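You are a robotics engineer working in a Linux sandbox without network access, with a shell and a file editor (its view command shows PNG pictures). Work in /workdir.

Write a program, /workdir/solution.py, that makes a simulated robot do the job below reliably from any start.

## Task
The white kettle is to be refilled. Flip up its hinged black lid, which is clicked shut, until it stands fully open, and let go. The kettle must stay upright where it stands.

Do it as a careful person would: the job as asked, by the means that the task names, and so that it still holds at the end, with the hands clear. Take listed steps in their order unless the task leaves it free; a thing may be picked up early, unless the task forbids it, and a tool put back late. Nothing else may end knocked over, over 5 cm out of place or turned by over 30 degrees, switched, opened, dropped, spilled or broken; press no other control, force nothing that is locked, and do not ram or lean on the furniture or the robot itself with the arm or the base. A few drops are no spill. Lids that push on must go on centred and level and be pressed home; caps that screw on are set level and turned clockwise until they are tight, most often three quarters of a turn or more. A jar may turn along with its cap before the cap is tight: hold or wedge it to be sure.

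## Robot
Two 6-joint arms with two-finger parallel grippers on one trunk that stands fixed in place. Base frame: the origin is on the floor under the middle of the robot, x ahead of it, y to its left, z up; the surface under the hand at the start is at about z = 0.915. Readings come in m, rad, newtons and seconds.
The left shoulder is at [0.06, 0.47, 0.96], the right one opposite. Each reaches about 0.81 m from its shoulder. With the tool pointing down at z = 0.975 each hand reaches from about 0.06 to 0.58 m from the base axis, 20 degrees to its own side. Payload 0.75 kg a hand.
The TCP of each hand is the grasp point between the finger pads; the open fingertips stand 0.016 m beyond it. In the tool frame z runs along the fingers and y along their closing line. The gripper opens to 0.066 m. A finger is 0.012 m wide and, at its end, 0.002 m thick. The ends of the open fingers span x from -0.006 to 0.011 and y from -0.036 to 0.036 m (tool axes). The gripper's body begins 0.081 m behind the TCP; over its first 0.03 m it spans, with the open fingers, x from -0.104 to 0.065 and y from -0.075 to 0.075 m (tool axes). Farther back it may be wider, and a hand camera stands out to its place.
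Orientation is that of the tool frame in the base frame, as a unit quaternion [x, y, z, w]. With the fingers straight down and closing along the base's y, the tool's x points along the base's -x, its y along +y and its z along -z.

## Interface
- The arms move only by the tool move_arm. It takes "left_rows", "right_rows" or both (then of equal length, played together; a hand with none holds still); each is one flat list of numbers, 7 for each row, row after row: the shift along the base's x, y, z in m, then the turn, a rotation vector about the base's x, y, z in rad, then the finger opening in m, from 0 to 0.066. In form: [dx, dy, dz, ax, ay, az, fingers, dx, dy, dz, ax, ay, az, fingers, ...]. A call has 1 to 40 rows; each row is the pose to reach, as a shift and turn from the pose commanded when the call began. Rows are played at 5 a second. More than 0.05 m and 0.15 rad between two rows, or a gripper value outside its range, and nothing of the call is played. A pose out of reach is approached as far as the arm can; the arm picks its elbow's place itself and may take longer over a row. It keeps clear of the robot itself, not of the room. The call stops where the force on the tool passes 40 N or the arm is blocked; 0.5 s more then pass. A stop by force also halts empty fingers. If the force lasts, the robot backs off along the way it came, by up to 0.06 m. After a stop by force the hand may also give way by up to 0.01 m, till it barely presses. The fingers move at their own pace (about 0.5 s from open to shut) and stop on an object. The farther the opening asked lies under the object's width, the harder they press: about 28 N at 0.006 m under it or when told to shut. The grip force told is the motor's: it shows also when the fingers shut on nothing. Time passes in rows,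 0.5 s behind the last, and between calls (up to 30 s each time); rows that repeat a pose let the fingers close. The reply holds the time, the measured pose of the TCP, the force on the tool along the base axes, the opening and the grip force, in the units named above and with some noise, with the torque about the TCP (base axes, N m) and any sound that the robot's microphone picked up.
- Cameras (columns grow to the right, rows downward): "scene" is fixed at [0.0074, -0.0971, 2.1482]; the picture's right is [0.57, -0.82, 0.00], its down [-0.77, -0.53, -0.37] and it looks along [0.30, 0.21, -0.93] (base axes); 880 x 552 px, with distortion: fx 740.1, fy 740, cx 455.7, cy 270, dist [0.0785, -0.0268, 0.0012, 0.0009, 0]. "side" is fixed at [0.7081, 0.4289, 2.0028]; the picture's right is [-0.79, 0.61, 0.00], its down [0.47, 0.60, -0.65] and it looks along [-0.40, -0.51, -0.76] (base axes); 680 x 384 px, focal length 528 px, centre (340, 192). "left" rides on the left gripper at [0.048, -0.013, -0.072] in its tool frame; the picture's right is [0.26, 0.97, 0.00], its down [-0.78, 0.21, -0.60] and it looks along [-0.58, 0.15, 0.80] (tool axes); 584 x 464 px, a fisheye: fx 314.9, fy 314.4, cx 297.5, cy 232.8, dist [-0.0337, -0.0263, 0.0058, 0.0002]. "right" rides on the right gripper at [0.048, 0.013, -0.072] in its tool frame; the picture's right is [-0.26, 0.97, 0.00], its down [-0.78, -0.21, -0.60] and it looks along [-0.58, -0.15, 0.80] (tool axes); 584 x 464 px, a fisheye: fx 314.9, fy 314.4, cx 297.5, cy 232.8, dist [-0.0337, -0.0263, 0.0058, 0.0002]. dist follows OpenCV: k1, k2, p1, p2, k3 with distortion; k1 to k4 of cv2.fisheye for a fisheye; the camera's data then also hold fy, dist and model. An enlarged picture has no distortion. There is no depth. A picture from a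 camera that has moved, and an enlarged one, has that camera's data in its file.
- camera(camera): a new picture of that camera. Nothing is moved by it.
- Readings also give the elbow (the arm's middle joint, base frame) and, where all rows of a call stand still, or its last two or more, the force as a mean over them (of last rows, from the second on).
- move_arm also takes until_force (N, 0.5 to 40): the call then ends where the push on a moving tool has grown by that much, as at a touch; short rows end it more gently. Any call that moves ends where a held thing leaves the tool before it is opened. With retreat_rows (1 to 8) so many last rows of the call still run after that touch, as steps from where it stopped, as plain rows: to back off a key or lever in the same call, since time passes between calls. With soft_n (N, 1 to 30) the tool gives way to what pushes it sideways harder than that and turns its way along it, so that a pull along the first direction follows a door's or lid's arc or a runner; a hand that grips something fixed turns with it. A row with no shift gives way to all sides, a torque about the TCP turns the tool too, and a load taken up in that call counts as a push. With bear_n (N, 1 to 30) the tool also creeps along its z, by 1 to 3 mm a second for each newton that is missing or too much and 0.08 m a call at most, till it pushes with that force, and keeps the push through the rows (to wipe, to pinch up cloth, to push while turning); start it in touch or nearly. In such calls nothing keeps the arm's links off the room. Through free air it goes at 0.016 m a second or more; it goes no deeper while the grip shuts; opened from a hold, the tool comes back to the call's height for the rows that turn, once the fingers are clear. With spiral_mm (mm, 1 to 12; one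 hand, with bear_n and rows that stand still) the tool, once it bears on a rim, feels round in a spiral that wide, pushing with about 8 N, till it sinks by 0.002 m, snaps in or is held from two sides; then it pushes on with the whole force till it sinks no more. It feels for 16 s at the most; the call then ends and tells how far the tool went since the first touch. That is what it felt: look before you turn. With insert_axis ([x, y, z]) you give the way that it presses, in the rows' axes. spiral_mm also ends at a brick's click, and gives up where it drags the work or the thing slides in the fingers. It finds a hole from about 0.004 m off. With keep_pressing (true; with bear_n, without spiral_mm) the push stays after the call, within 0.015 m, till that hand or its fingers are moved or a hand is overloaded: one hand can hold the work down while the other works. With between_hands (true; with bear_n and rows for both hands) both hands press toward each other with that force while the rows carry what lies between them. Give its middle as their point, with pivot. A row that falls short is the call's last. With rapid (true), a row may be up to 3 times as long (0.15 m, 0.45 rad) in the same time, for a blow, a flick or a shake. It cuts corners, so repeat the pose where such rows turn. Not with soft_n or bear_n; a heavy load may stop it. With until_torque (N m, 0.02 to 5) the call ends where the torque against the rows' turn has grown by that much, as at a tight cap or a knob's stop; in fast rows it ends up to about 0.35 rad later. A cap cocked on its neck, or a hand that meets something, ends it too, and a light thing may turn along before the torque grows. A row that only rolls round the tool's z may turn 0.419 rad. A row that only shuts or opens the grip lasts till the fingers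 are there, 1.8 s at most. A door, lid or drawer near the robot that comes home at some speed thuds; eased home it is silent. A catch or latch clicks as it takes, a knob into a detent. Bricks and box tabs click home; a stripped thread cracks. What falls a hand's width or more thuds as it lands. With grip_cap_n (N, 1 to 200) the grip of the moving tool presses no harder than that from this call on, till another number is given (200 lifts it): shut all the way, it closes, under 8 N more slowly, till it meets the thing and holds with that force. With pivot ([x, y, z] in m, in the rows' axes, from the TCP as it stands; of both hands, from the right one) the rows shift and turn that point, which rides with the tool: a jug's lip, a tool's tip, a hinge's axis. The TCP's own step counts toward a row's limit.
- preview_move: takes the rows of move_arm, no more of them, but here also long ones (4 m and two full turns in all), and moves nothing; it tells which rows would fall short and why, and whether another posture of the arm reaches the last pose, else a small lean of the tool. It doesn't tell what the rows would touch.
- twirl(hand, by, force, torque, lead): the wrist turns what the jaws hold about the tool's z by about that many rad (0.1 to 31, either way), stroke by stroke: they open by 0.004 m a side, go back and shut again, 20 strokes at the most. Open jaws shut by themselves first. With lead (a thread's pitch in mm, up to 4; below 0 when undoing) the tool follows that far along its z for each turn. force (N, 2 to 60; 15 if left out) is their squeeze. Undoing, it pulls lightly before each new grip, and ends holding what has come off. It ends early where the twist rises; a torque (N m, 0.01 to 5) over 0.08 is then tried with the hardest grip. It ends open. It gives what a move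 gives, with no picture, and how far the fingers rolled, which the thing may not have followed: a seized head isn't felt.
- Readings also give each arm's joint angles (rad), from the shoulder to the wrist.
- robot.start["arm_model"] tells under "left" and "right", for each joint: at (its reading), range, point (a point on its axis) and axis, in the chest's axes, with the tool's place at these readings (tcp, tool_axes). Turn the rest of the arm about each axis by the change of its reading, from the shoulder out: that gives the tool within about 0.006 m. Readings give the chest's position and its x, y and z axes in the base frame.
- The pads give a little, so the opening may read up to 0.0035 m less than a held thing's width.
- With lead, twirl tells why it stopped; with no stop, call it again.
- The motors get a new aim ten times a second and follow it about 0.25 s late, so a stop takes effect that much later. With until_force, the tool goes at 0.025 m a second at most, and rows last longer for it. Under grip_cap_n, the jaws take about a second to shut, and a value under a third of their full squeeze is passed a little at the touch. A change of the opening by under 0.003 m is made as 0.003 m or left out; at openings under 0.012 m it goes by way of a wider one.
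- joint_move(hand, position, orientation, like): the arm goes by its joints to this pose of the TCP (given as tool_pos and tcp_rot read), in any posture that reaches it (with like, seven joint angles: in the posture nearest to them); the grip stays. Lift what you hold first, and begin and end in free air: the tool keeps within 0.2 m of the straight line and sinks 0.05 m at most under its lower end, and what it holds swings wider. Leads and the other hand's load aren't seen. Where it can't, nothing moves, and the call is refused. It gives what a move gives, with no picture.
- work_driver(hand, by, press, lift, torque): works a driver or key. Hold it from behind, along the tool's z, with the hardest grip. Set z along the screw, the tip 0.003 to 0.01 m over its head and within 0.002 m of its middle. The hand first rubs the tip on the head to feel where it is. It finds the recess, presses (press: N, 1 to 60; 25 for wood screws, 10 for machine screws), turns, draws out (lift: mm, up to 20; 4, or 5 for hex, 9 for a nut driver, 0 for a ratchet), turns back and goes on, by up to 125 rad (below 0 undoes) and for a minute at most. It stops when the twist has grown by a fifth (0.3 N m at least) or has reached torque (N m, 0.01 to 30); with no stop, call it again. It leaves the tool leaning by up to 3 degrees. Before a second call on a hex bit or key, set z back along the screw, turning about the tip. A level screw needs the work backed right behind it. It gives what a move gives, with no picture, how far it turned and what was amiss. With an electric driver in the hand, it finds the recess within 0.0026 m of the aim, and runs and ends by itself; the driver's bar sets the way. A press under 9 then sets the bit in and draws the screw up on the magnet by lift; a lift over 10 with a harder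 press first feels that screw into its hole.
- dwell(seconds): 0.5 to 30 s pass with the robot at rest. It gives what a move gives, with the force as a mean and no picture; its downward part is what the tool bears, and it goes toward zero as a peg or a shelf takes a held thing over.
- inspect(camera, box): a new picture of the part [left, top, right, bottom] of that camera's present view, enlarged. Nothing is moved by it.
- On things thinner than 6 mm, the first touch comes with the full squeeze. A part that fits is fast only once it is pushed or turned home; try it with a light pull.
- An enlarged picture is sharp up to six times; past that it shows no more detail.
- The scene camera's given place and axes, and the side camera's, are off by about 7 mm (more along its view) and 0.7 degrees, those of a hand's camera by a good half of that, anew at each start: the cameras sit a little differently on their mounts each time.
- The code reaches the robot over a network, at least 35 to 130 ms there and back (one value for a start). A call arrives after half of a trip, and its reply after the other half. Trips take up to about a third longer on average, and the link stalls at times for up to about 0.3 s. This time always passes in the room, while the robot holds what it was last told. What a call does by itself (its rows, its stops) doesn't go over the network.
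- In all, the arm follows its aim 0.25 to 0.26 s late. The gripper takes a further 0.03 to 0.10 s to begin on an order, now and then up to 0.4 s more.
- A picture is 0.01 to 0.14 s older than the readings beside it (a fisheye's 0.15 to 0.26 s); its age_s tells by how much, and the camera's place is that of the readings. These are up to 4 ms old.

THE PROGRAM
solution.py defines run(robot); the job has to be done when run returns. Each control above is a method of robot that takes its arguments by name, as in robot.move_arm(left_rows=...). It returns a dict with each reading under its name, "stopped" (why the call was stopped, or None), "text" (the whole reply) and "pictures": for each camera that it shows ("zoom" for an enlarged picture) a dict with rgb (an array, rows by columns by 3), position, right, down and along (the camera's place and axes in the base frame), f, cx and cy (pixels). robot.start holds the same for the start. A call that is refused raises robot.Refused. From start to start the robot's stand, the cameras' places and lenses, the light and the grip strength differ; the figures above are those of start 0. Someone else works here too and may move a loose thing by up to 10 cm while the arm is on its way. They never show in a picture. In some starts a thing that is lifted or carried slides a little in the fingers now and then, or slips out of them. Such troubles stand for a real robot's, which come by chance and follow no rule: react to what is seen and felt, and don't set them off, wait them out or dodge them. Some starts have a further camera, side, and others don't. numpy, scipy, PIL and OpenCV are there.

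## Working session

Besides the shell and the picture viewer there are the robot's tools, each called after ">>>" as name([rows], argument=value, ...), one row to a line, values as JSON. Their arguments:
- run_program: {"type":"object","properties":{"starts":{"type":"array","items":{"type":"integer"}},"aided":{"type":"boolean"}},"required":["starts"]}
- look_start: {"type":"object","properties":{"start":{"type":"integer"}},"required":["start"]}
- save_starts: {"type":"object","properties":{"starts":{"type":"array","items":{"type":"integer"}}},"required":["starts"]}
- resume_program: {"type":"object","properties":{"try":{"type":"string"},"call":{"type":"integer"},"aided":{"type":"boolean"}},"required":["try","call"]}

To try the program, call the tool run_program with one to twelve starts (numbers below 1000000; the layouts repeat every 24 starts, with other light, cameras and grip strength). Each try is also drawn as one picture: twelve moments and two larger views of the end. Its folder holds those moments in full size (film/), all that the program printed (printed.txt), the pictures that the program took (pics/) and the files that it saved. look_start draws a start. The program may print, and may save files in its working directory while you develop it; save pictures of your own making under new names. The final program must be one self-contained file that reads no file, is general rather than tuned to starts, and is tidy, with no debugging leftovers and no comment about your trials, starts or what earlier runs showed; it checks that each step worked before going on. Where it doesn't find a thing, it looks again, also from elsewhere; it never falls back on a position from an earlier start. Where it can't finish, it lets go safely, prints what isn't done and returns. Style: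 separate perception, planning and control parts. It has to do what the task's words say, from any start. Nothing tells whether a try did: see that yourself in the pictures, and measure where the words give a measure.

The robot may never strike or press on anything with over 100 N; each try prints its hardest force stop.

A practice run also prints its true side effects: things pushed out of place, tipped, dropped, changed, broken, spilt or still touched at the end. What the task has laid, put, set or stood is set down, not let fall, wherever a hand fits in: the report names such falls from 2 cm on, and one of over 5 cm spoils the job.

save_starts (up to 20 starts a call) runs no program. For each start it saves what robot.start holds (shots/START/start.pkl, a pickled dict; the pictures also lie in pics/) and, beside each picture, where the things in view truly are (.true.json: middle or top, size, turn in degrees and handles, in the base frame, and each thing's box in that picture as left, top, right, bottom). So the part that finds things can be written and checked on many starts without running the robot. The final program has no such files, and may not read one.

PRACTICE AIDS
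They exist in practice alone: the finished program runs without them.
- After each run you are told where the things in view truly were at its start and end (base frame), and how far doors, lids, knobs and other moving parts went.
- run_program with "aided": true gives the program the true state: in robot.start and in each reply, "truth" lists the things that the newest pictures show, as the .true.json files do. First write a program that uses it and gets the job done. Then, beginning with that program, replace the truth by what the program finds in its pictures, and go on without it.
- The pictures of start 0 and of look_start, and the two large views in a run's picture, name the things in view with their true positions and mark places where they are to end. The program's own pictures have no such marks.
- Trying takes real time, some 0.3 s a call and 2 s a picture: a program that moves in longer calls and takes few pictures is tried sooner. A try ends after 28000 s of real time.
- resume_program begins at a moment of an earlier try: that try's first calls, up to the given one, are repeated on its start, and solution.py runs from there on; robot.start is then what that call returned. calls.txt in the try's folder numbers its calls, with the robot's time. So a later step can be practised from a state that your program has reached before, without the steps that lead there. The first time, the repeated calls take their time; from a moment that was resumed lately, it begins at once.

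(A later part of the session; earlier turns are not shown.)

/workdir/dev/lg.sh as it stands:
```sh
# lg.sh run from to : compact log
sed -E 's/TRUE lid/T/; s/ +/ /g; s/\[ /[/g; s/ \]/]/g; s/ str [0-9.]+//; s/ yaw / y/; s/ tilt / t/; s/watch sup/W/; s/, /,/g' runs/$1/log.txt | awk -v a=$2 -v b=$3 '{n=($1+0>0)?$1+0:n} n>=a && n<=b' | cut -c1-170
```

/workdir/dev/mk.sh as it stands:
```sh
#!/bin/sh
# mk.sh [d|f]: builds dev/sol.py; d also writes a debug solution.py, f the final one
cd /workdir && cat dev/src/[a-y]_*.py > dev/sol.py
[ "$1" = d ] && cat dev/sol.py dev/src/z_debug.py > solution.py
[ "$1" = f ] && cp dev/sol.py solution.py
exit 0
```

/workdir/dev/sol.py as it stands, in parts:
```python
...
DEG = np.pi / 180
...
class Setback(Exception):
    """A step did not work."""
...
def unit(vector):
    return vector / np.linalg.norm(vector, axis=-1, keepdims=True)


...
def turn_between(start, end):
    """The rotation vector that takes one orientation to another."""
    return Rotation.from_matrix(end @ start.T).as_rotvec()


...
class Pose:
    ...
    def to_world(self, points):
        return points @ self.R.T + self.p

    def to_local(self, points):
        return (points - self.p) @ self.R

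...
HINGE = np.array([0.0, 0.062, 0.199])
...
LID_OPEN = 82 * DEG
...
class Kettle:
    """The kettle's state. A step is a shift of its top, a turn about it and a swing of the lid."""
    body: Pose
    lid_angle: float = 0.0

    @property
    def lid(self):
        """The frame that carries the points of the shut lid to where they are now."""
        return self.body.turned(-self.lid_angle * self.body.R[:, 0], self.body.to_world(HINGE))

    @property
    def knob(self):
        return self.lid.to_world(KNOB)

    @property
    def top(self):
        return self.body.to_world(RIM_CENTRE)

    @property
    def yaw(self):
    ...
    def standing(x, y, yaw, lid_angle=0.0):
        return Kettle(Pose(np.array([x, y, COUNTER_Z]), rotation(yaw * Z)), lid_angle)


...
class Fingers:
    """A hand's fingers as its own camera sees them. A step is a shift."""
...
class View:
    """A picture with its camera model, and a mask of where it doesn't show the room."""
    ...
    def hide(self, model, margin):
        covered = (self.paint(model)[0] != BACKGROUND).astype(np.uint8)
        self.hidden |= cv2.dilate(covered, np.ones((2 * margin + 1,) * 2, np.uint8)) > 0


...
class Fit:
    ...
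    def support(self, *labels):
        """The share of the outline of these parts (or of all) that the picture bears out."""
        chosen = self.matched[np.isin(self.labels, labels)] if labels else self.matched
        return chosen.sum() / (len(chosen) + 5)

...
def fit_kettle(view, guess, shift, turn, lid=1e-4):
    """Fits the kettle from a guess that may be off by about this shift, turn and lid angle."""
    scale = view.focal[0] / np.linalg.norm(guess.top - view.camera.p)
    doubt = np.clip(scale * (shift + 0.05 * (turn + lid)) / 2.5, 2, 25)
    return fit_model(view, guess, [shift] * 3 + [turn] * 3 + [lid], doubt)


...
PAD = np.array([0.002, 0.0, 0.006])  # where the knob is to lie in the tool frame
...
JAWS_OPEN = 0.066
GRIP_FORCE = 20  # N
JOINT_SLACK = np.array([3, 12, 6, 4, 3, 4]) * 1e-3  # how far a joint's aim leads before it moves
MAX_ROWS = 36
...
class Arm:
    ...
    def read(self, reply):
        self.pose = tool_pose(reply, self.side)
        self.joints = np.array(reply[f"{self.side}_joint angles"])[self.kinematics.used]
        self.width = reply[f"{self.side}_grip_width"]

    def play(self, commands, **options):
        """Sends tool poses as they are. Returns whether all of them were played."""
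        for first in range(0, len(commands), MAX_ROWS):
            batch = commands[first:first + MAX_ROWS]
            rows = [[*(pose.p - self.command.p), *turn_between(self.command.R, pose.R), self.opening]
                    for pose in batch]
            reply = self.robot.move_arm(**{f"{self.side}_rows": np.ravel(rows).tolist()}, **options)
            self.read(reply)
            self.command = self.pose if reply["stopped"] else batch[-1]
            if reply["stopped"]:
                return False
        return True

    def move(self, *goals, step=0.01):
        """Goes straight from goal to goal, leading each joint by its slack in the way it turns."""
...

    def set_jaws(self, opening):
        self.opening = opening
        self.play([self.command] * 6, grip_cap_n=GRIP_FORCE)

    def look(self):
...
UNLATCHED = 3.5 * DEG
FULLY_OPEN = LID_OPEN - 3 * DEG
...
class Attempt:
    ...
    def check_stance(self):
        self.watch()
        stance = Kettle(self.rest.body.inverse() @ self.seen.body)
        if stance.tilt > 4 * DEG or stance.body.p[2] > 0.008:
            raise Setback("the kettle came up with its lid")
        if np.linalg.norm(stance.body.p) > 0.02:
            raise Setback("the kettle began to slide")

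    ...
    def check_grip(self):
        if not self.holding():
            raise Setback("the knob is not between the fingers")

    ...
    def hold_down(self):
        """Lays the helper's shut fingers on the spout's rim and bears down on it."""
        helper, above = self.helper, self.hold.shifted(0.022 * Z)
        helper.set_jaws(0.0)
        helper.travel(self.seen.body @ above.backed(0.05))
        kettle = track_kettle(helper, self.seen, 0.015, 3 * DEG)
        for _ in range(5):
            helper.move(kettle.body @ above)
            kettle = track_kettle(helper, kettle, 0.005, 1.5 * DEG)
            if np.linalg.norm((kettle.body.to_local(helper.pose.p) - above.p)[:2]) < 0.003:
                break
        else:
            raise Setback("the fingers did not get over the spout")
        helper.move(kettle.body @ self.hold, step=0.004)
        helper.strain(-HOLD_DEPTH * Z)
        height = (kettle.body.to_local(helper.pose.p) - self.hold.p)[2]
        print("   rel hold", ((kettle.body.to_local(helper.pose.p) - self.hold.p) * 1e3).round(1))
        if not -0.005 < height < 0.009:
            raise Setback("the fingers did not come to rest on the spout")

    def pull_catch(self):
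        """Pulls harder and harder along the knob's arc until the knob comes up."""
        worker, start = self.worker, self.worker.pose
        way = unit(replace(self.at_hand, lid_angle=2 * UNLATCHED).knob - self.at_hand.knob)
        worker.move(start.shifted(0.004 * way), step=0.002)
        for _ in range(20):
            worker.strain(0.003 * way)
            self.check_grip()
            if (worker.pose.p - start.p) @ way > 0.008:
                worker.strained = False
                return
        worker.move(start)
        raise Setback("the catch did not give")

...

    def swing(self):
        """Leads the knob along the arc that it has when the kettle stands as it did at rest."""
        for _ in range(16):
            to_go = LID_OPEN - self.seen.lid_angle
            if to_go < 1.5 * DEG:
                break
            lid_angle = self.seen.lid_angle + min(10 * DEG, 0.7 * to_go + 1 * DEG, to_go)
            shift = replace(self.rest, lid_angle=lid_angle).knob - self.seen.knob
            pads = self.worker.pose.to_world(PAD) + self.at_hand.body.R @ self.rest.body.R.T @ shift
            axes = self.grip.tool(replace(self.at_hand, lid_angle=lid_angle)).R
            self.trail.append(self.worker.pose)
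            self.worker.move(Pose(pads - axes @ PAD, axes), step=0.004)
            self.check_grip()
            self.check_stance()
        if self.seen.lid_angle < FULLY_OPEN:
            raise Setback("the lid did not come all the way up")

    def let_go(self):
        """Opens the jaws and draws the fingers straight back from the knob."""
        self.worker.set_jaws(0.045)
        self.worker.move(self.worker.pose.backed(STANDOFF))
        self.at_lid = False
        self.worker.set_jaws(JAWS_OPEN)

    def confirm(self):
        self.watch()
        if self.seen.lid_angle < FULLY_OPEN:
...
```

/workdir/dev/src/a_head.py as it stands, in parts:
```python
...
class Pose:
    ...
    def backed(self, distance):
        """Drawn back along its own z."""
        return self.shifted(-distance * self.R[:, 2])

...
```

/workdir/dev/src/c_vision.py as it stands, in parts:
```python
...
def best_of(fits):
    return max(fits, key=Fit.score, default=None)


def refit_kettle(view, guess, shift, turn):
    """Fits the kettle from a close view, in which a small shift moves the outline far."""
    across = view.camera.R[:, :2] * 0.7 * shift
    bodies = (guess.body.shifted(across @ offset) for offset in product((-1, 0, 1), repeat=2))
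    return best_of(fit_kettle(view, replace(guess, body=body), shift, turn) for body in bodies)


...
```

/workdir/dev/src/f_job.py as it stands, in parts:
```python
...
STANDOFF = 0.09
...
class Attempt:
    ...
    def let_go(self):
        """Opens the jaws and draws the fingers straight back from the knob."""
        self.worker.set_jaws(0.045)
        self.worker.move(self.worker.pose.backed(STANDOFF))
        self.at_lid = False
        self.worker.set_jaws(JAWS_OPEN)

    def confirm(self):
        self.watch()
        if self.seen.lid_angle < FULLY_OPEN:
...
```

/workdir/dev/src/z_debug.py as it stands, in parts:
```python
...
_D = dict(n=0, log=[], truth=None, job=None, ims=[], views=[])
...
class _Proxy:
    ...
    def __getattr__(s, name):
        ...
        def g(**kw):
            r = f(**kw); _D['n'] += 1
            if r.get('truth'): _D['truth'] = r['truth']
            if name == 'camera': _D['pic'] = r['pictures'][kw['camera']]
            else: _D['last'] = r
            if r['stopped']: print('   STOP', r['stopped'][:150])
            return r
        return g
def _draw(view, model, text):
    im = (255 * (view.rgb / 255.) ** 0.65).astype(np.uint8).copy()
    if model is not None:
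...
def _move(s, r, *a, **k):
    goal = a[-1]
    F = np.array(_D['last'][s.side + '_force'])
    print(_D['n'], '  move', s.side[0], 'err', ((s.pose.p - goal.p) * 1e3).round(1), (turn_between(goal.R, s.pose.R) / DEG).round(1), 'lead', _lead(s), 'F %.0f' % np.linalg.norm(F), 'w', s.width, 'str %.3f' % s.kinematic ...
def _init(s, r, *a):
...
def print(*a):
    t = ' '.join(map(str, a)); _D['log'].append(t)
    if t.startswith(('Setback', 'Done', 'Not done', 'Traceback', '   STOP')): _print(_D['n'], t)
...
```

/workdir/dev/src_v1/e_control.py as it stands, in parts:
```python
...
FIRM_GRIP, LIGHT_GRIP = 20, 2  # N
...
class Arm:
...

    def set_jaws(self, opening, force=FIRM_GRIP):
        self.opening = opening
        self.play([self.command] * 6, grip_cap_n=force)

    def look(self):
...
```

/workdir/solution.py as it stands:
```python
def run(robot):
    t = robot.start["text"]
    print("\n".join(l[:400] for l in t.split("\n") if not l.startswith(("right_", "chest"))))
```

```bash
cd /workdir/dev && cat t_fit.py | head -40; cat > t_lid.py <<'E'
import pickle,sys
from sol import *
np.set_printoptions(suppress=True,linewidth=200,precision=1)
for r in sys.argv[1:]:
    print(r)
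    for pic,p,R,lid,tp,tR,ce,w in pickle.load(open(f'/workdir/runs/{r}/tracks.pkl','rb')):
        tool=Pose(tp,tR);v=View(pic,tR@ce);v.hide(Fingers(tool,w),4)
        k=Kettle(Pose(p,R),lid)
        f=fit_kettle(v,k,.005,1.5*DEG,1.5*DEG)
        f=fit_kettle(v,f.model,.005,1.5*DEG,1.5*DEG)
        print(' w %.3f lid %.1f -> %.1f'%(w,lid/DEG,f.model.lid_angle/DEG),'sup %.2f'%f.support(),tool.to_local(k.knob)*1e3,tool.to_local(f.model.knob)*1e3,turn_between(R,f.model.body.R)/DEG)
E
python3 t_lid.py 019_start7 019_start0 019_start6
```

```text
import sys,pickle,glob,time; sys.path.insert(0,'dev')
from sol import *
np.set_printoptions(suppress=True,precision=1,linewidth=200); rng=np.random.default_rng(0)
for d in sys.argv[1:]:
    out=[]
    for j,(pic,p,R,a,tl,tk,wp,wR) in enumerate(pickle.load(open(d+'/views.pkl','rb'))):
        if tl is None or (tl['now']<1 and j>1): continue
        v=View(pic);v.hide(Fingers(Pose(wp,wR),.066),16);f=fit_any_lid(v,Kettle(Pose(p,R)),.004,1.5*DEG);out.append('%.0f:%+.1f'%(tl['now'],f.model.lid_angle/DEG-tl['now']))
    print(d,*out)
    if glob.glob(d+'/tracks.pkl'):
        prev=None
        for j,(pic,p,R,a,tp,tR,ce,w) in enumerate(pickle.load(open(d+'/tracks.pkl','rb'))):
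            v=View(pic,tR@ce);v.hide(Fingers(Pose(tp,tR),w),4);k=Kettle(Pose(p,R));T=Pose(tp,tR)
            if T.to_local(k.knob)[2]<.012: k=prev
            t=time.time();F=[refit_kettle(v,k.stepped(np.r_[rng.normal(size=3)*.002,rng.normal(size=3)*.01,0]),.005,1.5*DEG) for _ in range(3)];prev=F[0].model
            print('  ',j,*['%s %.2f %.2f'%(T.to_local(f.model.knob)*1e3,f.support(),f.support(LID_KNOB)) for f in F],Rotation.from_matrix(prev.body.R).as_rotvec()/DEG,'%.1fs'%((time.time()-t)/3))
019_start7
 w 0.066 lid 0.7 -> -0.1 sup 0.71 [ 1.3  1.5 92.8] [ 1.6  1.5 92.6] [-0.2 -0.   0.1]
 w 0.066 lid 0.7 -> -0.1 sup 0.68 [ 1.5  1.6 51.4] [ 1.7  1.6 51.3] [-0.3 -0.   0.4]
 w 0.066 lid 0.7 -> -0.1 sup 0.69 [ 1.8 -1.  19.3] [ 1.8 -1.  19.2] [-0.6  0.   0.2]
 w 0.066 lid 0.7 -> 0.6 sup 0.72 [ 0.6 -1.   5.4] [ 0.6 -1.   5.3] [-0.2  0.1 -0.4]
 w 0.000 lid -0.2 -> 0.0 sup 0.65 [ 1.9 46.6 91.6] [ 1.8 46.7 92.2] [0.  0.  0.6]
 w 0.000 lid -0.2 -> -0.3 sup 0.65 [-18.1  30.7  38.1] [-18.   30.6  38.2] [0.2 0.1 0.5]
 w 0.000 lid -0.2 -> -0.3 sup 0.66 [-9.9 30.7 35.3] [-9.7 30.6 35. ] [-0.2 -0.1 -0.7]
 w 0.066 lid 4.6 -> 2.1 sup 0.67 [-1.4 11.  91.2] [-0.4 10.  90.3] [-1.2 -1.1  0.5]
 w 0.066 lid 4.6 -> 3.0 sup 0.68 [ 4.1 -1.4 47.6] [ 4.2 -1.5 47.5] [-1.4  0.1  0.2]
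 w 0.066 lid 4.6 -> 3.0 sup 0.68 [ 2.3 -1.4 22.5] [ 2.5 -1.3 22.4] [-1.5  0.1 -0.2]
 w 0.066 lid 4.6 -> 4.3 sup 0.71 [ 1.  -1.8  5.7] [ 0.8 -1.8  6.1] [-0.3  0.1  0.5]
 w 0.066 lid 4.6 -> 4.2 sup 0.73 [1.9 1.5 5.6] [1.8 1.5 5.8] [-0.3 -0.   0.7]
019_start0
 w 0.066 lid -0.1 -> -0.2 sup 0.66 [-4.4 11.2 95.5] [-4.4 11.2 95.6] [ 0.  -0.1  0.1]
 w 0.066 lid -0.1 -> -0.8 sup 0.65 [ 1.4  2.3 49.4] [ 1.6  2.2 49.2] [-0.5 -0.1 -0. ]
 w 0.066 lid -0.1 -> -1.3 sup 0.67 [ 2.3  1.4 21.4] [ 2.4  1.5 21.3] [-1.1 -0.   0.6]
 w 0.066 lid -0.1 -> -1.9 sup 0.68 [ 1.6 -0.6  5. ] [ 1.7 -0.5  4.8] [-1.8 -0.1  0.5]
 w 0.000 lid -3.0 -> -0.1 sup 0.64 [-25.5  49.  102.3] [-28.7  48.8 102.7] [-0.7  1.   1.3]
 w 0.000 lid -3.0 -> -0.2 sup 0.68 [-10.3  19.2  40.6] [-13.2  19.2  41.1] [-0.9  1.2  0.9]
 w 0.000 lid -3.0 -> -0.3 sup 0.67 [-10.3  22.   43.1] [-13.   21.9  43.8] [-1.2  1.3  0.2]
019_start6
 w 0.066 lid 0.6 -> -0.3 sup 0.68 [-5.8 -0.4 97.2] [-5.5 -0.5 96.7] [-0.6 -0.2 -0.1]
 w 0.066 lid 0.6 -> -0.7 sup 0.69 [-2.5 -1.4 49.3] [-2.3 -1.5 49. ] [-1.2 -0.2 -0.1]
 w 0.066 lid 0.6 -> -1.1 sup 0.70 [-1.   0.9 21.1] [-0.7  0.7 20.8] [-1.5 -0.3  0.2]
 w 0.066 lid 0.6 -> -1.4 sup 0.71 [0.3 0.3 5.5] [0.5 0.2 5.2] [-1.9 -0.6  1. ]
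 w 0.000 lid -0.2 -> -0.2 sup 0.68 [-47.4  20.2  87.6] [-47.5  20.2  87.4] [ 0.3 -0.2  0.3]
 w 0.000 lid -0.2 -> -0.2 sup 0.63 [-13.   24.   39.4] [-13.   24.1  39.3] [ 0.  -0.  -0.1]
 w 0.000 lid -0.2 -> -0.3 sup 0.64 [-16.8  22.9  38.4] [-16.8  22.9  38.4] [ 0.1 -0.1  0. ]
```

```bash
cd /workdir && python3 - <<'E'
import re
def sub(f,a,b):
    s=open(f).read(); assert s.count(a)==1,(f,a,s.count(a)); open(f,'w').write(s.replace(a,b))
C='dev/src/c_vision.py';E='dev/src/e_control.py';F='dev/src/f_job.py';B='dev/src/b_models.py';Z='dev/src/z_debug.py'
sub(C,'''    return best_of(fit_kettle(view, replace(guess, body=body), shift, turn) for body in bodies)
''','''    return best_of(fit_kettle(view, replace(guess, body=body), shift, turn, turn / 3)
                   for body in bodies)
''')
sub(E,'GRIP_FORCE = 20  # N\n','FIRM_GRIP, LIGHT_GRIP = 20, 8  # N\n')
sub(E,'''            self.command = self.pose if reply["stopped"] else batch[-1]
            if reply["stopped"]:
                return False
''','''            if reply["stopped"] or "out of reach" in reply["text"]:
                self.command = self.pose
                return False
            self.command = batch[-1]
''')
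sub(E,'''    def set_jaws(self, opening):
        self.opening = opening
        self.play([self.command] * 6, grip_cap_n=GRIP_FORCE)
''','''    def set_jaws(self, opening, force=FIRM_GRIP):
        self.opening = opening
        self.play([self.command] * 6, grip_cap_n=force)
''')
sub(B,'''    @property
    def top(self):''','''    @property
    def knob_way(self):
        """The direction in which the knob goes as the lid opens."""
        return unit(np.cross(self.knob - self.body.to_world(HINGE), self.body.R[:, 0]))

    @property
    def top(self):''')
sub(F,'''        worker, start = self.worker, self.worker.pose
        way = unit(replace(self.at_hand, lid_angle=2 * UNLATCHED).knob - self.at_hand.knob)
''','''        worker, start = self.worker, self.worker.pose
        way = replace(self.at_hand, lid_angle=UNLATCHED).knob_way
''')
s=open(F).read();a=s.index('    def swing(self):');b=s.index('    def let_go(self):')
s=s[:a]+'''    def swing(self):
        """Raises the lid to its stop, in a grip that is light enough to turn on the knob."""
        self.worker.set_jaws(0.0, LIGHT_GRIP)
        for _ in range(14):
            if self.seen.lid_angle < FULLY_OPEN:
                self.raise_lid(min(10 * DEG, 0.7 * (LID_OPEN - self.seen.lid_angle) + 1 * DEG))
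        for _ in range(2):
            if FULLY_OPEN < self.seen.lid_angle < LID_OPEN - 1 * DEG:
                self.raise_lid(LID_OPEN - self.seen.lid_angle + 0.5 * DEG)
        if self.seen.lid_angle < FULLY_OPEN:
            raise Setback("the lid did not come all the way up")

    def raise_lid(self, by):
        """Leads the knob along its arc, and across the arc to where the kettle stood at rest."""
        lid_angle = self.seen.lid_angle + by
        raised = replace(self.seen, lid_angle=lid_angle)
        back = replace(self.rest, lid_angle=lid_angle).knob - raised.knob
        shift = raised.knob - self.seen.knob + back - (back @ raised.knob_way) * raised.knob_way
        pads = self.worker.pose.to_world(PAD) + self.at_hand.body.R @ self.rest.body.R.T @ shift
        axes = self.grip.tool(replace(self.at_hand, lid_angle=lid_angle)).R
        self.trail.append(self.worker.pose)
        self.worker.move(Pose(pads - axes @ PAD, axes), step=0.004)
        self.check_grip()
        self.check_stance()

'''+s[b:]
s=s.replace('''        print("   rel hold", ((kettle.body.to_local(helper.pose.p) - self.hold.p) * 1e3).round(1))\n''','')
open(F,'w').write(s)
sub(Z,'''            if r['stopped']: print('   STOP', r['stopped'][:150])
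''','''            if r['stopped']: print('   STOP', r['stopped'][:150])
            for l in r['text'].split('\\n'):
                if 'out of reach' in l or 'short' in l: print('   STOP?', l[:220])
''')
sub(Z,"'F %.0f' % np.linalg.norm(F), 'w', s.width,","'F %.0f' % np.linalg.norm(F), 'w', s.width, 'g', _D['last'][s.side + '_grasp_force'],")
E
sh dev/mk.sh d; python3 -c "
import sys;sys.path.insert(0,'dev')
from sol import *
k=Kettle.standing(.44,0,0,.3);print(k.knob_way,unit(replace(k,lid_angle=.301).knob-k.knob))"
```

```text
[-0.          0.5626284   0.82670991] [0.         0.56304169 0.8264285 ]
```

>>> run_program(starts=[0,7,6,10], aided=true)

```text
start 0: the program ran to its end; ended at 119 s after 69 calls; force stops 0; side effects: none; picture: runs/023_start0/film.png
truly, at the start (base frame, m): kettle lid middle [0.439, -0.067, 1.114], turned to -0.0 degrees (shut 0.0, open 82.0); slice of bread middle [0.371, 0.45, 0.922]; cereal dispenser knob middle [0.551, -0.35, 1.067], turned to -0.0 degrees (shut 0.0, open 360.0); slice of bread middle [0.371, 0.31, 0.922]; toaster cancel button middle [0.525, 0.48, 0.953], slid to -0.0 (shut 0.0, open 0.002); toaster browning dial middle [0.521, 0.42, 0.953], turned to 100.0 degrees (shut 0.0, open 250.0); toaster lever middle [0.631, 0.45, 1.041], slid to -0.0 (shut 0.0, open 0.076); cereal dispenser middle [0.64, -0.35, 1.1], turned -90.0 degrees; toaster middle [0.662, 0.45, 1.01], turned -90.0 degrees; iced tea dispenser middle [0.658, -0.7, 1.079], turned -90.0 degrees; breakfast drawers top drawer middle [0.491, -0.451, 0.754], slid to 0.0 (shut 0.0, open 0.42)
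truly, at the end (base frame, m): kettle lid middle [0.439, -0.016, 1.171], turned to 81.8 degrees (shut 0.0, open 82.0); slice of bread middle [0.371, 0.45, 0.922]; cereal dispenser knob middle [0.551, -0.35, 1.067], turned to -0.0 degrees (shut 0.0, open 360.0); slice of bread middle [0.371, 0.31, 0.922]; toaster cancel button middle [0.525, 0.48, 0.953], slid to -0.0 (shut 0.0, open 0.002); toaster browning dial middle [0.521, 0.42, 0.953], turned to 100.0 degrees (shut 0.0, open 250.0); toaster lever middle [0.631, 0.45, 1.041], slid to -0.0 (shut 0.0, open 0.076); cereal dispenser middle [0.64, -0.35, 1.1], turned -90.0 degrees; toaster middle [0.662, 0.45, 1.01], turned -90.0 degrees; iced tea dispenser middle [0.658, -0.7, 1.079], turned -90.0 degrees
truly, parts that move: kettle lid turns from 0 (shut) to 82 (open) degrees: -0 at the start, -0 to 82 on the way, 81.8 at the end; cereal dispenser knob turns from 0 (shut) to 360 (open) degrees: -0 at the start, -0 to -0 on the way, -0 at the end; toaster cancel button slides from 0 (shut) to 2 (open) mm: -0 at the start, -0 to -0 on the way, -0 at the end; toaster browning dial turns from 0 (shut) to 250 (open) degrees: 100 at the start, 100 to 100 on the way, 100 at the end; toaster lever slides from 0 (shut) to 76 (open) mm: -0 at the start, -0 to -0 on the way, -0 at the end; breakfast drawers top drawer slides from 0 (shut) to 420 (open) mm: 0 at the start, 0 to 0 on the way, 0 at the end; kettle switch turns from 0 (shut) to 14 (open) degrees: -0 at the start, -0 to -0 on the way, 0 at the end
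69 Done: the lid stands fully open, the kettle is upright and the hands are clear.

start 7: the program ran to its end; ended at 110 s after 64 calls; force stops 0; side effects: none; picture: runs/023_start7/film.png
truly, at the start (base frame, m): kettle lid middle [0.439, 0.033, 1.114], turned to -0.0 degrees (shut 0.0, open 82.0); slice of bread middle [0.371, 0.41, 0.922]; slice of bread middle [0.371, 0.55, 0.922]; dispenser tap middle [0.555, -0.6, 1.114], turned to 0.0 degrees (shut 0.0, open 50.0); toaster browning dial middle [0.521, 0.52, 0.953], turned to 100.0 degrees (shut 0.0, open 250.0); toaster cancel button middle [0.525, 0.58, 0.953], slid to -0.0 (shut 0.0, open 0.002); cereal dispenser knob middle [0.551, -0.25, 1.067], turned to -0.0 degrees (shut 0.0, open 360.0); toaster lever middle [0.631, 0.55, 1.041], slid to -0.0 (shut 0.0, open 0.076); toaster middle [0.662, 0.55, 1.01], turned -90.0 degrees; iced tea dispenser middle [0.658, -0.6, 1.079], turned -90.0 degrees; dispenser lid middle [0.68, -0.6, 1.258], turned 90.0 degrees; cereal dispenser middle [0.64, -0.25, 1.1], turned -90.0 degrees
truly, at the end (base frame, m): kettle lid middle [0.44, 0.089, 1.171], turned to 82.0 degrees (shut 0.0, open 82.0); slice of bread middle [0.371, 0.41, 0.922]; slice of bread middle [0.371, 0.55, 0.922]; dispenser tap middle [0.555, -0.6, 1.114], turned to 0.0 degrees (shut 0.0, open 50.0); toaster browning dial middle [0.521, 0.52, 0.953], turned to 100.0 degrees (shut 0.0, open 250.0); cereal dispenser knob middle [0.551, -0.25, 1.067], turned to -0.0 degrees (shut 0.0, open 360.0); toaster lever middle [0.631, 0.55, 1.041], slid to -0.0 (shut 0.0, open 0.076); toaster middle [0.662, 0.55, 1.01], turned -90.0 degrees; iced tea dispenser middle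 [0.658, -0.6, 1.079], turned -90.0 degrees; dispenser lid middle [0.68, -0.6, 1.258], turned 90.0 degrees; cereal dispenser middle [0.64, -0.25, 1.1], turned -90.0 degrees
truly, parts that move: kettle lid turns from 0 (shut) to 82 (open) degrees: -0 at the start, -0 to 82 on the way, 82 at the end; dispenser tap turns from 0 (shut) to 50 (open) degrees: 0 at the start, 0 to 0 on the way, 0 at the end; toaster browning dial turns from 0 (shut) to 250 (open) degrees: 100 at the start, 100 to 100 on the way, 100 at the end; toaster cancel button slides from 0 (shut) to 2 (open) mm: -0 at the start, -0 to -0 on the way, -0 at the end; cereal dispenser knob turns from 0 (shut) to 360 (open) degrees: -0 at the start, -0 to -0 on the way, -0 at the end; toaster lever slides from 0 (shut) to 76 (open) mm: -0 at the start, -0 to -0 on the way, -0 at the end; kettle switch turns from 0 (shut) to 14 (open) degrees: -0 at the start, -0 to -0 on the way, 0 at the end
64 Done: the lid stands fully open, the kettle is upright and the hands are clear.

start 6: the program ran to its end; ended at 109 s after 66 calls; force stops 0; side effects: none; picture: runs/023_start6/film.png
truly, at the start (base frame, m): kettle lid middle [0.439, -0.067, 1.114], turned to -0.0 degrees (shut 0.0, open 82.0); slice of bread middle [0.371, 0.45, 0.922]; slice of bread middle [0.371, 0.31, 0.922]; cereal dispenser knob middle [0.551, -0.35, 1.067], turned to -0.0 degrees (shut 0.0, open 360.0); toaster cancel button middle [0.525, 0.48, 0.953], slid to -0.0 (shut 0.0, open 0.002); toaster browning dial middle [0.521, 0.42, 0.953], turned to 100.0 degrees (shut 0.0, open 250.0); dispenser tap middle [0.555, -0.7, 1.114], turned to 0.0 degrees (shut 0.0, open 50.0); toaster lever middle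 [0.631, 0.45, 1.041], slid to -0.0 (shut 0.0, open 0.076); cereal dispenser middle [0.64, -0.35, 1.1], turned -90.0 degrees; toaster middle [0.662, 0.45, 1.01], turned -90.0 degrees; iced tea dispenser middle [0.658, -0.7, 1.079], turned -90.0 degrees; breakfast drawers top drawer middle [0.491, -0.451, 0.754], slid to 0.0 (shut 0.0, open 0.42)
truly, at the end (base frame, m): kettle lid middle [0.44, -0.017, 1.171], turned to 82.0 degrees (shut 0.0, open 82.0); slice of bread middle [0.371, 0.45, 0.922]; slice of bread middle [0.371, 0.31, 0.922]; cereal dispenser knob middle [0.551, -0.35, 1.067], turned to -0.0 degrees (shut 0.0, open 360.0); toaster browning dial middle [0.521, 0.42, 0.953], turned to 100.0 degrees (shut 0.0, open 250.0); dispenser tap middle [0.555, -0.7, 1.114], turned to 0.0 degrees (shut 0.0, open 50.0); toaster lever middle [0.631, 0.45, 1.041], slid to -0.0 (shut 0.0, open 0.076); cereal dispenser middle [0.64, -0.35, 1.1], turned -90.0 degrees; toaster middle [0.662, 0.45, 1.01], turned -90.0 degrees; iced tea dispenser middle [0.658, -0.7, 1.079], turned -90.0 degrees
truly, parts that move: kettle lid turns from 0 (shut) to 82 (open) degrees: -0 at the start, -0 to 82 on the way, 82 at the end; cereal dispenser knob turns from 0 (shut) to 360 (open) degrees: -0 at the start, -0 to -0 on the way, -0 at the end; toaster cancel button slides from 0 (shut) to 2 (open) mm: -0 at the start, -0 to -0 on the way, -0 at the end; toaster browning dial turns from 0 (shut) to 250 (open) degrees: 100 at the start, 100 to 100 on the way, 100 at the end; dispenser tap turns from 0 (shut) to 50 (open) degrees: 0 at the start, 0 to 0 on the way, 0 at the end; toaster lever slides from 0 (shut) to 76 (open) mm: -0 at the start, -0 to -0 on the way, -0 at the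 end; breakfast drawers top drawer slides from 0 (shut) to 420 (open) mm: 0 at the start, 0 to 0 on the way, 0 at the end; kettle switch turns from 0 (shut) to 14 (open) degrees: -0 at the start, -0 to -0 on the way, 0 at the end
66 Done: the lid stands fully open, the kettle is upright and the hands are clear.

start 10: the program ran to its end; ended at 115 s after 65 calls; force stops 0; side effects: none; picture: runs/023_start10/film.png
truly, at the start (base frame, m): kettle lid middle [0.439, 0.033, 1.114], turned to -0.0 degrees (shut 0.0, open 82.0); slice of bread middle [0.371, 0.41, 0.922]; slice of bread middle [0.371, 0.55, 0.922]; dispenser tap middle [0.555, -0.6, 1.114], turned to 0.0 degrees (shut 0.0, open 50.0); toaster browning dial middle [0.521, 0.52, 0.953], turned to 100.0 degrees (shut 0.0, open 250.0); toaster cancel button middle [0.525, 0.58, 0.953], slid to -0.0 (shut 0.0, open 0.002); cereal dispenser knob middle [0.551, -0.25, 1.067], turned to -0.0 degrees (shut 0.0, open 360.0); toaster lever middle [0.631, 0.55, 1.041], slid to -0.0 (shut 0.0, open 0.076); iced tea dispenser middle [0.658, -0.6, 1.079], turned -90.0 degrees; toaster middle [0.662, 0.55, 1.01], turned -90.0 degrees; dispenser lid middle [0.68, -0.6, 1.258], turned 90.0 degrees; cereal dispenser middle [0.64, -0.25, 1.1], turned -90.0 degrees
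truly, at the end (base frame, m): kettle lid middle [0.442, 0.088, 1.171], turned to 81.8 degrees (shut 0.0, open 82.0); slice of bread middle [0.371, 0.41, 0.922]; slice of bread middle [0.371, 0.55, 0.922]; dispenser tap middle [0.555, -0.6, 1.114], turned to 0.0 degrees (shut 0.0, open 50.0); toaster browning dial middle [0.521, 0.52, 0.953], turned to 100.0 degrees (shut 0.0, open 250.0); cereal dispenser knob middle [0.551, -0.25, 1.067], turned to -0.0 degrees (shut 0.0, open 360.0); toaster lever middle [0.631, 0.55, 1.041], slid to -0.0 (shut 0.0, open 0.076); iced tea dispenser middle [0.658, -0.6, 1.079], turned -90.0 degrees; toaster middle [0.662, 0.55, 1.01], turned -90.0 degrees; dispenser lid middle [0.68, -0.6, 1.258], turned 90.0 degrees; cereal dispenser middle [0.64, -0.25, 1.1], turned -90.0 degrees
truly, parts that move: kettle lid turns from 0 (shut) to 82 (open) degrees: -0 at the start, -0 to 82 on the way, 81.8 at the end; dispenser tap turns from 0 (shut) to 50 (open) degrees: 0 at the start, 0 to 0 on the way, 0 at the end; toaster browning dial turns from 0 (shut) to 250 (open) degrees: 100 at the start, 100 to 100 on the way, 100 at the end; toaster cancel button slides from 0 (shut) to 2 (open) mm: -0 at the start, -0 to -0 on the way, -0 at the end; cereal dispenser knob turns from 0 (shut) to 360 (open) degrees: -0 at the start, -0 to -0 on the way, -0 at the end; toaster lever slides from 0 (shut) to 76 (open) mm: -0 at the start, -0 to -0 on the way, -0 at the end; kettle switch turns from 0 (shut) to 14 (open) degrees: -0 at the start, -0 to -0 on the way, 0 at the end
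65 Done: the lid stands fully open, the kettle is upright and the hands are clear.
```

```bash
cd /workdir && for s in 0 7 6 10; do echo == $s; sh dev/lg.sh 023_start$s 35 66 | grep -v "move r"; done
```

```text
== 0
35 strain l [0.4435 -0.0717 1.143] lead [-10 -44 -30 8 12 -5] F [-4.8,2.4,-14.9] w 0.0222 T 0.2 k [0.439,-0.037,1.013] y90.0 t0
36 strain l [0.4435 -0.0715 1.144] lead [-11 -46 -30 3 14 -8] F [-3.2,-0.7,-12.7] w 0.0222 T 1.0 k [0.439,-0.036,1.013] y90.0 t0
37 strain l [0.4437 -0.0701 1.1494] lead [-11 -45 -24 6 8 -15] F [-4.7,2.5,-12.2] w 0.0222 T 5.0 k [0.439,-0.036,1.013] y90.0 t0
38 strain l [0.4438 -0.0695 1.151] lead [-11 -47 -23 7 6 -17] F [-4.6,2.1,-11.4] w 0.022 T 6.5 k [0.439,-0.036,1.013] y90.0 t0
42 W 0.66 lid 0.66 LID 10.9 foot [0.1 0.9 0.4] rot [0. -0.3 0.3] T 11.0 k [0.439,-0.038,1.013] y90.0 t0
44 move l err [-0.3 0.1 2.5] [0. -0.6 -0.1] lead [-8 -39 -4 2 2 2] F 25 w 0.0216 g 7.2 
45 W 0.64 lid 0.61 LID 23.0 foot [-0.5 1. 0.5] rot [0.1 -0.2 0.7] T 23.2 k [0.439,-0.038,1.013] y91.0 t0
46 move l err [-0.9 -0.6 1.6] [-0.6 -0.1 -0.1] lead [-9 -37 -7 -23 14 24] F 20 w 0.0211 g 5.8 
47 W 0.63 lid 0.66 LID 33.0 foot [-0.5 1. 0.4] rot [0.1 -0.1 0.9] T 33.4 k [0.439,-0.038,1.013] y91.0 t0
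48 move l err [-0.9 -0.7 2.5] [0.1 -0.2 -0.] lead [-12 -37 1 -5 12 7] F 23 w 0.0211 g 6.0 
49 W 0.64 lid 0.68 LID 43.1 foot [-0.6 1. 0.3] rot [0.2 0. 0.8] T 43.1 k [0.439,-0.038,1.013] y91.0 t0
50 move l err [-0.7 0.3 3.2] [-0.1 -0.1 -0.] lead [-12 -34 5 1 11 0] F 21 w 0.0211 g 6.3 
51 W 0.63 lid 0.66 LID 53.7 foot [-0.8 1. 0.3] rot [0.2 0.1 0.8] T 53.4 k [0.439,-0.038,1.013] y91.0 t0
52 move l err [-0.8 1.9 3.] [-0.6 -0.2 0.1] lead [-11 -18 -4 -19 12 18] F 14 w 0.0211 g 6.5 
53 W 0.65 lid 0.69 LID 65.0 foot [-1. 1. 0.2] rot [0.2 0.1 0.9] T 64.4 k [0.439,-0.038,1.013] y91.0 t0
54 move l err [-1.1 1.1 3.] [0.3 -0.3 -0.3] lead [-9 2 2 -3 7 4] F 8 w 0.0213 g 6.3 
55 W 0.64 lid 0.68 LID 75.7 foot [-1. 1. 0.4] rot [0.2 0.1 0.7] T 74.9 k [0.439,-0.038,1.013] y91.0 t0
56 move l err [-0.7 0.4 1.7] [0. -0. 0.2] lead [-10 7 1 0 11 1] F 8 w 0.0213 g 6.4 
57 W 0.64 lid 0.69 LID 80.7 foot [-1. 0.9 0.6] rot [0.2 0.1 0.8] T 80.3 k [0.439,-0.038,1.013] y91.0 t0
58 move l err [-0.9 0.1 1.3] [-0.3 0. -0.1] lead [-10 9 -2 -8 9 5] F 9 w 0.0213 g 6.5 
59 W 0.63 lid 0.67 LID 79.9 foot [-0.2 1.3 0.3] rot [0. -0.1 0.8] T 81.5 k [0.44,-0.038,1.013] y90.0 t0
60 move l err [-1.3 -0.8 0.9] [-0.4 0.5 -0.] lead [-14 -13 -6 -26 11 12] F 21 w 0.0213 g 6.9 
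61 W 0.64 lid 0.69 LID 82.6 foot [-0.7 1.6 0.8] rot [-0. 0.1 0.3] T 82.0 k [0.44,-0.037,1.013] y90.0 t0
64 move l err [5. -1.3 -8.6] [0.2 0.9 0.1] lead [-3 -32 -8 -10 9 3] F 18 w 0.0453 g 0.2 
66 W 0.64 lid 0.70 LID 81.8 foot [-0.7 1.5 0.6] rot [0.2 0.1 0.4] T 81.8 k [0.44,-0.038,1.013] y90.0 t0
== 7
35 strain l [0.4336 0.0186 1.1472] lead [-9 -38 -27 -6 8 3] F [-5.9,3.5,-12.4] w 0.023 T 5.0 k [0.438,0.065,1.013] y90.0 t0
39 W 0.67 lid 0.68 LID 8.8 foot [-0.5 0.8 -0.8] rot [-0.1 -0.1 0.8] T 8.9 k [0.439,0.063,1.013] y91.0 t0
41 move l err [-0.4 0.3 -0.9] [0.3 -0.9 -0.5] lead [-7 -32 -13 -4 7 16] F 18 w 0.0235 g 7.7 
42 W 0.63 lid 0.60 LID 21.7 foot [-0.4 -1.8 -0.6] rot [-0.1 -0. 2.4] T 22.2 k [0.438,0.06,1.013] y93.0 t0
43 move l err [-0.2 -1.6 -0.2] [-0. 0.2 -0.2] lead [-8 -37 -6 -5 7 14] F 16 w 0.0233 g 7.6 
44 W 0.63 lid 0.61 LID 32.9 foot [-0. -4.2 -0.] rot [0. -0.1 4.6] T 33.4 k [0.437,0.057,1.013] y95.0 t0
45 move l err [-1.7 -1.7 0.] [0.3 0.2 -0.] lead [-14 -38 -1 12 7 -5] F 17 w 0.0233 g 7.4 
46 W 0.63 lid 0.67 LID 42.2 foot [-0.2 -4.3 0.4] rot [0.1 0.3 4.9] T 42.9 k [0.438,0.057,1.013] y95.0 t0
47 move l err [0.8 0.5 1.7] [-0.1 -0. 0.] lead [-12 -38 4 12 4 -7] F 14 w 0.0233 g 7.3 
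48 W 0.64 lid 0.71 LID 53.6 foot [-0. -3.6 1.2] rot [0.2 1. 4.4] T 53.6 k [0.44,0.058,1.014] y94.0 t1
49 move l err [2.4 3.3 0.4] [-0.1 -0.4 0.7] lead [-6 -8 -5 7 13 4] F 4 w 0.0214 g 6.6 
50 W 0.63 lid 0.69 LID 63.3 foot [3.7 1.8 -0.7] rot [0.3 0.1 1.2] T 63.7 k [0.443,0.063,1.013] y90.0 t0
51 move l err [2.1 0.5 -1.1] [0.5 0.1 0.3] lead [-5 -11 1 20 17 -8] F 4 w 0.0214 g 6.6 
52 W 0.64 lid 0.68 LID 75.0 foot [3.3 1.4 -0.3] rot [-0. -0.1 -0.1] T 74.9 k [0.443,0.063,1.013] y90.0 t0
53 move l err [0.1 1.8 -0.2] [-0.2 0.1 0.] lead [-1 -9 -5 13 13 -2] F 4 w 0.0214 g 5.3 
54 W 0.64 lid 0.66 LID 79.8 foot [2.6 2.7 -0.4] rot [-0.1 -0.1 0.9] T 81.2 k [0.442,0.065,1.013] y91.0 t0
55 move l err [-0.2 -1.4 0.7] [-0.1 -0.1 -0.] lead [-4 -18 -2 11 15 0] F 9 w 0.0211 g 5.9 
56 W 0.64 lid 0.67 LID 82.3 foot [2.7 4. -0.3] rot [-0. -0. 1.6] T 82.0 k [0.442,0.066,1.013] y92.0 t0
59 move l err [-1.3 1.2 4.2] [0.3 -0.4 0.2] lead [0 -24 -1 -4 10 -9] F 16 w 0.0451 g 0.0 
61 W 0.64 lid 0.70 LID 81.8 foot [3.1 5. -0.4] rot [-0. 0.1 2.4] T 82.0 k [0.442,0.067,1.013] y92.0 t0
62 move l err [-2. 1. 1.9] [-0.2 -0.5 -0.4] lead [3 11 -20 4 8 4] F 15 w 0.066 g 0.1 
63 move l err [1. -2.2 2.4] [-0.2 -0.3 -0.5] lead [-8 9 -10 -1 6 -3] F 16 w 0.066 g 0.0 
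Done: the lid stands fully open,the kettle is upright and the hands are clear.
== 6
35 strain l [0.4435 -0.0764 1.1341] lead [-13 -44 -37 -5 13 4] F [-10.9,8.4,-19.3] w 0.0225 T 0.1 k [0.439,-0.039,1.013] y89.0 t1
36 strain l [0.4428 -0.0759 1.1346] lead [-14 -46 -35 -8 4 6] F [-18.0,17.3,-26.2] w 0.0225 T 0.2 k [0.438,-0.038,1.014] y89.0 t1
37 strain l [0.4453 -0.0749 1.1436] lead [-12 -46 -24 -3 9 -5] F [-3.8,1.9,-10.5] w 0.0222 T 8.6 k [0.439,-0.04,1.013] y89.0 t0
41 W 0.66 lid 0.65 LID 12.4 foot [-0.4 -2.5 -0.7] rot [-0.2 -0. -0.2] T 12.6 k [0.439,-0.041,1.013] y90.0 t0
43 move l err [-3. -2.4 1.6] [0.1 -0.8 -0.5] lead [-16 -40 -6 -3 9 8] F 23 w 0.0225 g 7.4 
44 W 0.64 lid 0.67 LID 24.4 foot [-0.2 -3. -0.3] rot [-0.1 -0.1 -0.1] T 24.9 k [0.439,-0.041,1.013] y90.0 t0
45 move l err [-2.5 -0. 4.6] [-0.5 0.2 -0.4] lead [-16 -35 -3 -17 9 13] F 19 w 0.0213 g 6.0 
46 W 0.64 lid 0.68 LID 37.4 foot [-0.5 -3.1 -0.4] rot [-0.2 0. 0.3] T 37.6 k [0.439,-0.041,1.013] y90.0 t0
47 move l err [-2.2 -0.2 3.4] [-0.2 -0.4 -0.1] lead [-19 -29 -6 -18 13 15] F 21 w 0.0213 g 5.6 
48 W 0.64 lid 0.65 LID 48.7 foot [-0.9 -2.7 -0.7] rot [-0.1 0.3 0.4] T 48.3 k [0.439,-0.041,1.013] y90.0 t0
49 move l err [-0.4 -0.5 1.9] [-0. -0.3 -0.2] lead [-20 -29 1 -15 10 15] F 20 w 0.0213 g 6.4 
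50 W 0.64 lid 0.68 LID 57.8 foot [-1.2 -1.4 -0.7] rot [-0.2 0.4 -0.6] T 57.3 k [0.44,-0.04,1.013] y89.0 t0
51 move l err [0.6 1.1 1.4] [-0.2 0.1 -0.1] lead [-16 -29 2 -18 5 15] F 18 w 0.021 g 5.8 
52 W 0.65 lid 0.69 LID 67.6 foot [-1.7 -0.1 -0.6] rot [-0.1 0.1 -1.7] T 67.4 k [0.44,-0.039,1.013] y88.0 t0
53 move l err [0.7 1.3 1.1] [0.1 0. 0.4] lead [-15 -11 -1 -14 11 10] F 11 w 0.021 g 5.9 
54 W 0.65 lid 0.70 LID 78.9 foot [-2. -0.1 -0.7] rot [-0. 0.2 -1.9] T 78.3 k [0.44,-0.039,1.013] y88.0 t0
55 move l err [1.3 1.5 -0.1] [0.2 -0.1 0.4] lead [-13 3 -4 -12 16 11] F 10 w 0.021 g 5.9 
56 W 0.64 lid 0.69 LID 80.6 foot [-2. -0. -0.6] rot [-0.3 0.1 -1.8] T 82.0 k [0.439,-0.038,1.013] y88.0 t0
57 move l err [0.2 -0.9 -0.1] [-0.3 0.3 0.1] lead [-15 -23 -4 -19 18 11] F 21 w 0.021 g 6.5 
58 W 0.64 lid 0.70 LID 82.4 foot [-2.8 0.1 -0.1] rot [-0.5 0.1 -2.4] T 82.0 k [0.439,-0.038,1.013] y88.0 t0
61 move l err [2.1 -1.6 -6.1] [0.8 0.8 -0.] lead [-7 -32 -5 -16 14 6] F 18 w 0.045 g 0.0 
63 W 0.65 lid 0.71 LID 81.9 foot [-2.6 -0.1 -0.3] rot [-0. 0.1 -2.4] T 82.0 k [0.439,-0.039,1.013] y87.0 t0
64 move l err [1.9 3.8 5.8] [-0.5 -0.8 0.9] lead [1 7 -21 0 15 1] F 19 w 0.066 g 0.0 
65 move l err [-1.4 -1.2 3.2] [-0.1 -0.2 0.] lead [-8 10 -12 -2 7 -11] F 13 w 0.066 g 0.2 
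Done: the lid stands fully open,the kettle is upright and the hands are clear.
== 10
38 W 0.66 lid 0.67 LID 10.9 foot [-1.6 -1.4 0.3] rot [-0. 0. 1.2] T 11.1 k [0.438,0.06,1.013] y92.0 t0
40 move l err [-1.2 -0.2 0.4] [0.2 -0.5 -0.6] lead [-13 -35 0 -9 -2 12] F 19 w 0.0233 g 7.7 
41 W 0.63 lid 0.64 LID 23.0 foot [-0.9 -2.9 0.2] rot [0.1 -0.1 2.8] T 23.3 k [0.438,0.058,1.013] y93.0 t0
42 move l err [-1.8 -0.8 2.6] [-0.3 0.2 0.] lead [-16 -32 2 -7 4 1] F 19 w 0.0233 g 7.9 
43 W 0.64 lid 0.69 LID 33.6 foot [-0.7 -2.9 0.1] rot [0. -0. 3.4] T 34.1 k [0.438,0.058,1.013] y93.0 t0
44 move l err [-0.6 -0.9 1.7] [-0.2 -0.2 0.] lead [-19 -31 3 -8 8 2] F 16 w 0.0233 g 8.2 
45 W 0.62 lid 0.66 LID 43.3 foot [-0.8 -2.7 0.5] rot [-0.2 0.4 3.5] T 43.0 k [0.438,0.059,1.013] y93.0 t0
46 move l err [-1.3 1.3 2.3] [-0.2 -0.1 -0.] lead [-18 -24 0 -12 7 4] F 19 w 0.0233 g 7.9 
47 W 0.63 lid 0.69 LID 54.8 foot [-0.9 -2.8 0.4] rot [-0.1 0.4 3.6] T 54.5 k [0.438,0.058,1.013] y93.0 t0
48 move l err [-0.8 2. 1.7] [0.2 -0.5 0.1] lead [-15 8 -4 -7 7 8] F 8 w 0.0233 g 7.9 
49 W 0.64 lid 0.69 LID 64.4 foot [-1.4 -1.8 0.7] rot [-0.2 0.5 2.8] T 64.7 k [0.439,0.06,1.013] y92.0 t1
50 move l err [0.9 0.7 0.9] [-0.1 0.2 0.1] lead [-13 7 -2 -8 6 2] F 8 w 0.0214 g 8.0 
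51 W 0.64 lid 0.70 LID 72.5 foot [-1.3 4.4 0.2] rot [0.2 -0. -0.7] T 73.3 k [0.44,0.065,1.013] y88.0 t0
52 move l err [0.8 0.4 1.1] [-0. 0.2 -0.2] lead [-11 4 6 -4 1 -7] F 7 w 0.0214 g 7.6 
53 W 0.64 lid 0.69 LID 79.1 foot [-1.5 5.1 0.2] rot [0. -0.1 -1.9] T 80.7 k [0.44,0.066,1.013] y87.0 t0
54 move l err [0.8 -0.5 1.5] [-0.4 -0.1 0.6] lead [-14 8 2 -15 14 -1] F 12 w 0.0214 g 7.5 
55 W 0.64 lid 0.69 LID 80.7 foot [-1.6 5.4 0.6] rot [-0.3 0.1 -2.2] T 82.0 k [0.44,0.066,1.013] y87.0 t0
56 move l err [0.7 1.2 0.2] [-0.3 0.5 -0.2] lead [-10 -3 5 -26 5 0] F 7 w 0.0218 g 8.8 
57 W 0.63 lid 0.69 LID 80.3 foot [-1.4 5.1 1.7] rot [-1.1 -0.1 -2.2] T 82.0 k [0.44,0.067,1.014] y87.0 t1
60 move l err [6.2 2.1 -7.8] [0.3 0.6 0.5] lead [-6 -36 3 -14 6 0] F 18 w 0.0446 g 0.0 
62 W 0.64 lid 0.71 LID 81.6 foot [-0.6 5.2 0.5] rot [0.1 -0.1 -2.3] T 81.8 k [0.441,0.066,1.013] y87.0 t0
63 move l err [-0.8 4.3 4.4] [-0.3 -0.8 0.4] lead [1 6 -14 2 8 1] F 17 w 0.0655 g 0.0 
64 move l err [-1.4 -2.6 1.4] [-0.3 -0.1 -0.2] lead [-11 11 -12 -5 4 -11] F 16 w 0.0655 g 0.1 
Done: the lid stands fully open,the kettle is upright and the hands are clear.
```

```bash
cd /workdir && python3 - <<'E'
def sub(f,a,b):
    s=open(f).read(); assert s.count(a)==1,(f,a,s.count(a)); open(f,'w').write(s.replace(a,b))
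F='dev/src/f_job.py'
sub(F,'''        self.worker.set_jaws(0.045)
        self.worker.move(self.worker.pose.backed(STANDOFF))
        self.at_lid = False
        self.worker.set_jaws(JAWS_OPEN)
''','''        self.worker.set_jaws(JAWS_OPEN)
        self.worker.move(self.worker.pose.backed(STANDOFF))
        self.at_lid = False
''')
E
sh dev/mk.sh d
cat > dev/sum.py <<'E'
import sys,re,glob
for d in sorted(glob.glob('/workdir/runs/%s_*'%sys.argv[1])):
    L=open(d+'/log.txt').read().split('\n')
    W=[l for l in L if ' watch ' in l]
    lids=[float(re.search(r'LID (\S+)',l).group(1)) for l in W]
    feet=[[float(x) for x in re.search(r'foot \[(.*?)\]',l).group(1).split()] for l in W]
    sup=[float(re.search(r'sup (\S+)',l).group(1)) for l in L if ' sup ' in l]
    print(d.split('/')[-1],[l[5:26] for l in L if l.startswith('plan')],'strains',sum(' strain l' in l for l in L),'tracks',sum(' track ' in l for l in L),'minsup',min(sup),'lid',lids[1:2],lids[-4:],'foot',feet[-1:],'maxz',max(f[2] for f in feet) if feet else None,'w',min([float(x) for l in L for x in re.findall(r' w (0.0[12]\d*) ',l)] or [0]))
    for l in L:
        if l.startswith(('Setback','Not','Trace','   STOP')): print('     ',l[:200])
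E
```

```text
(no output)
```

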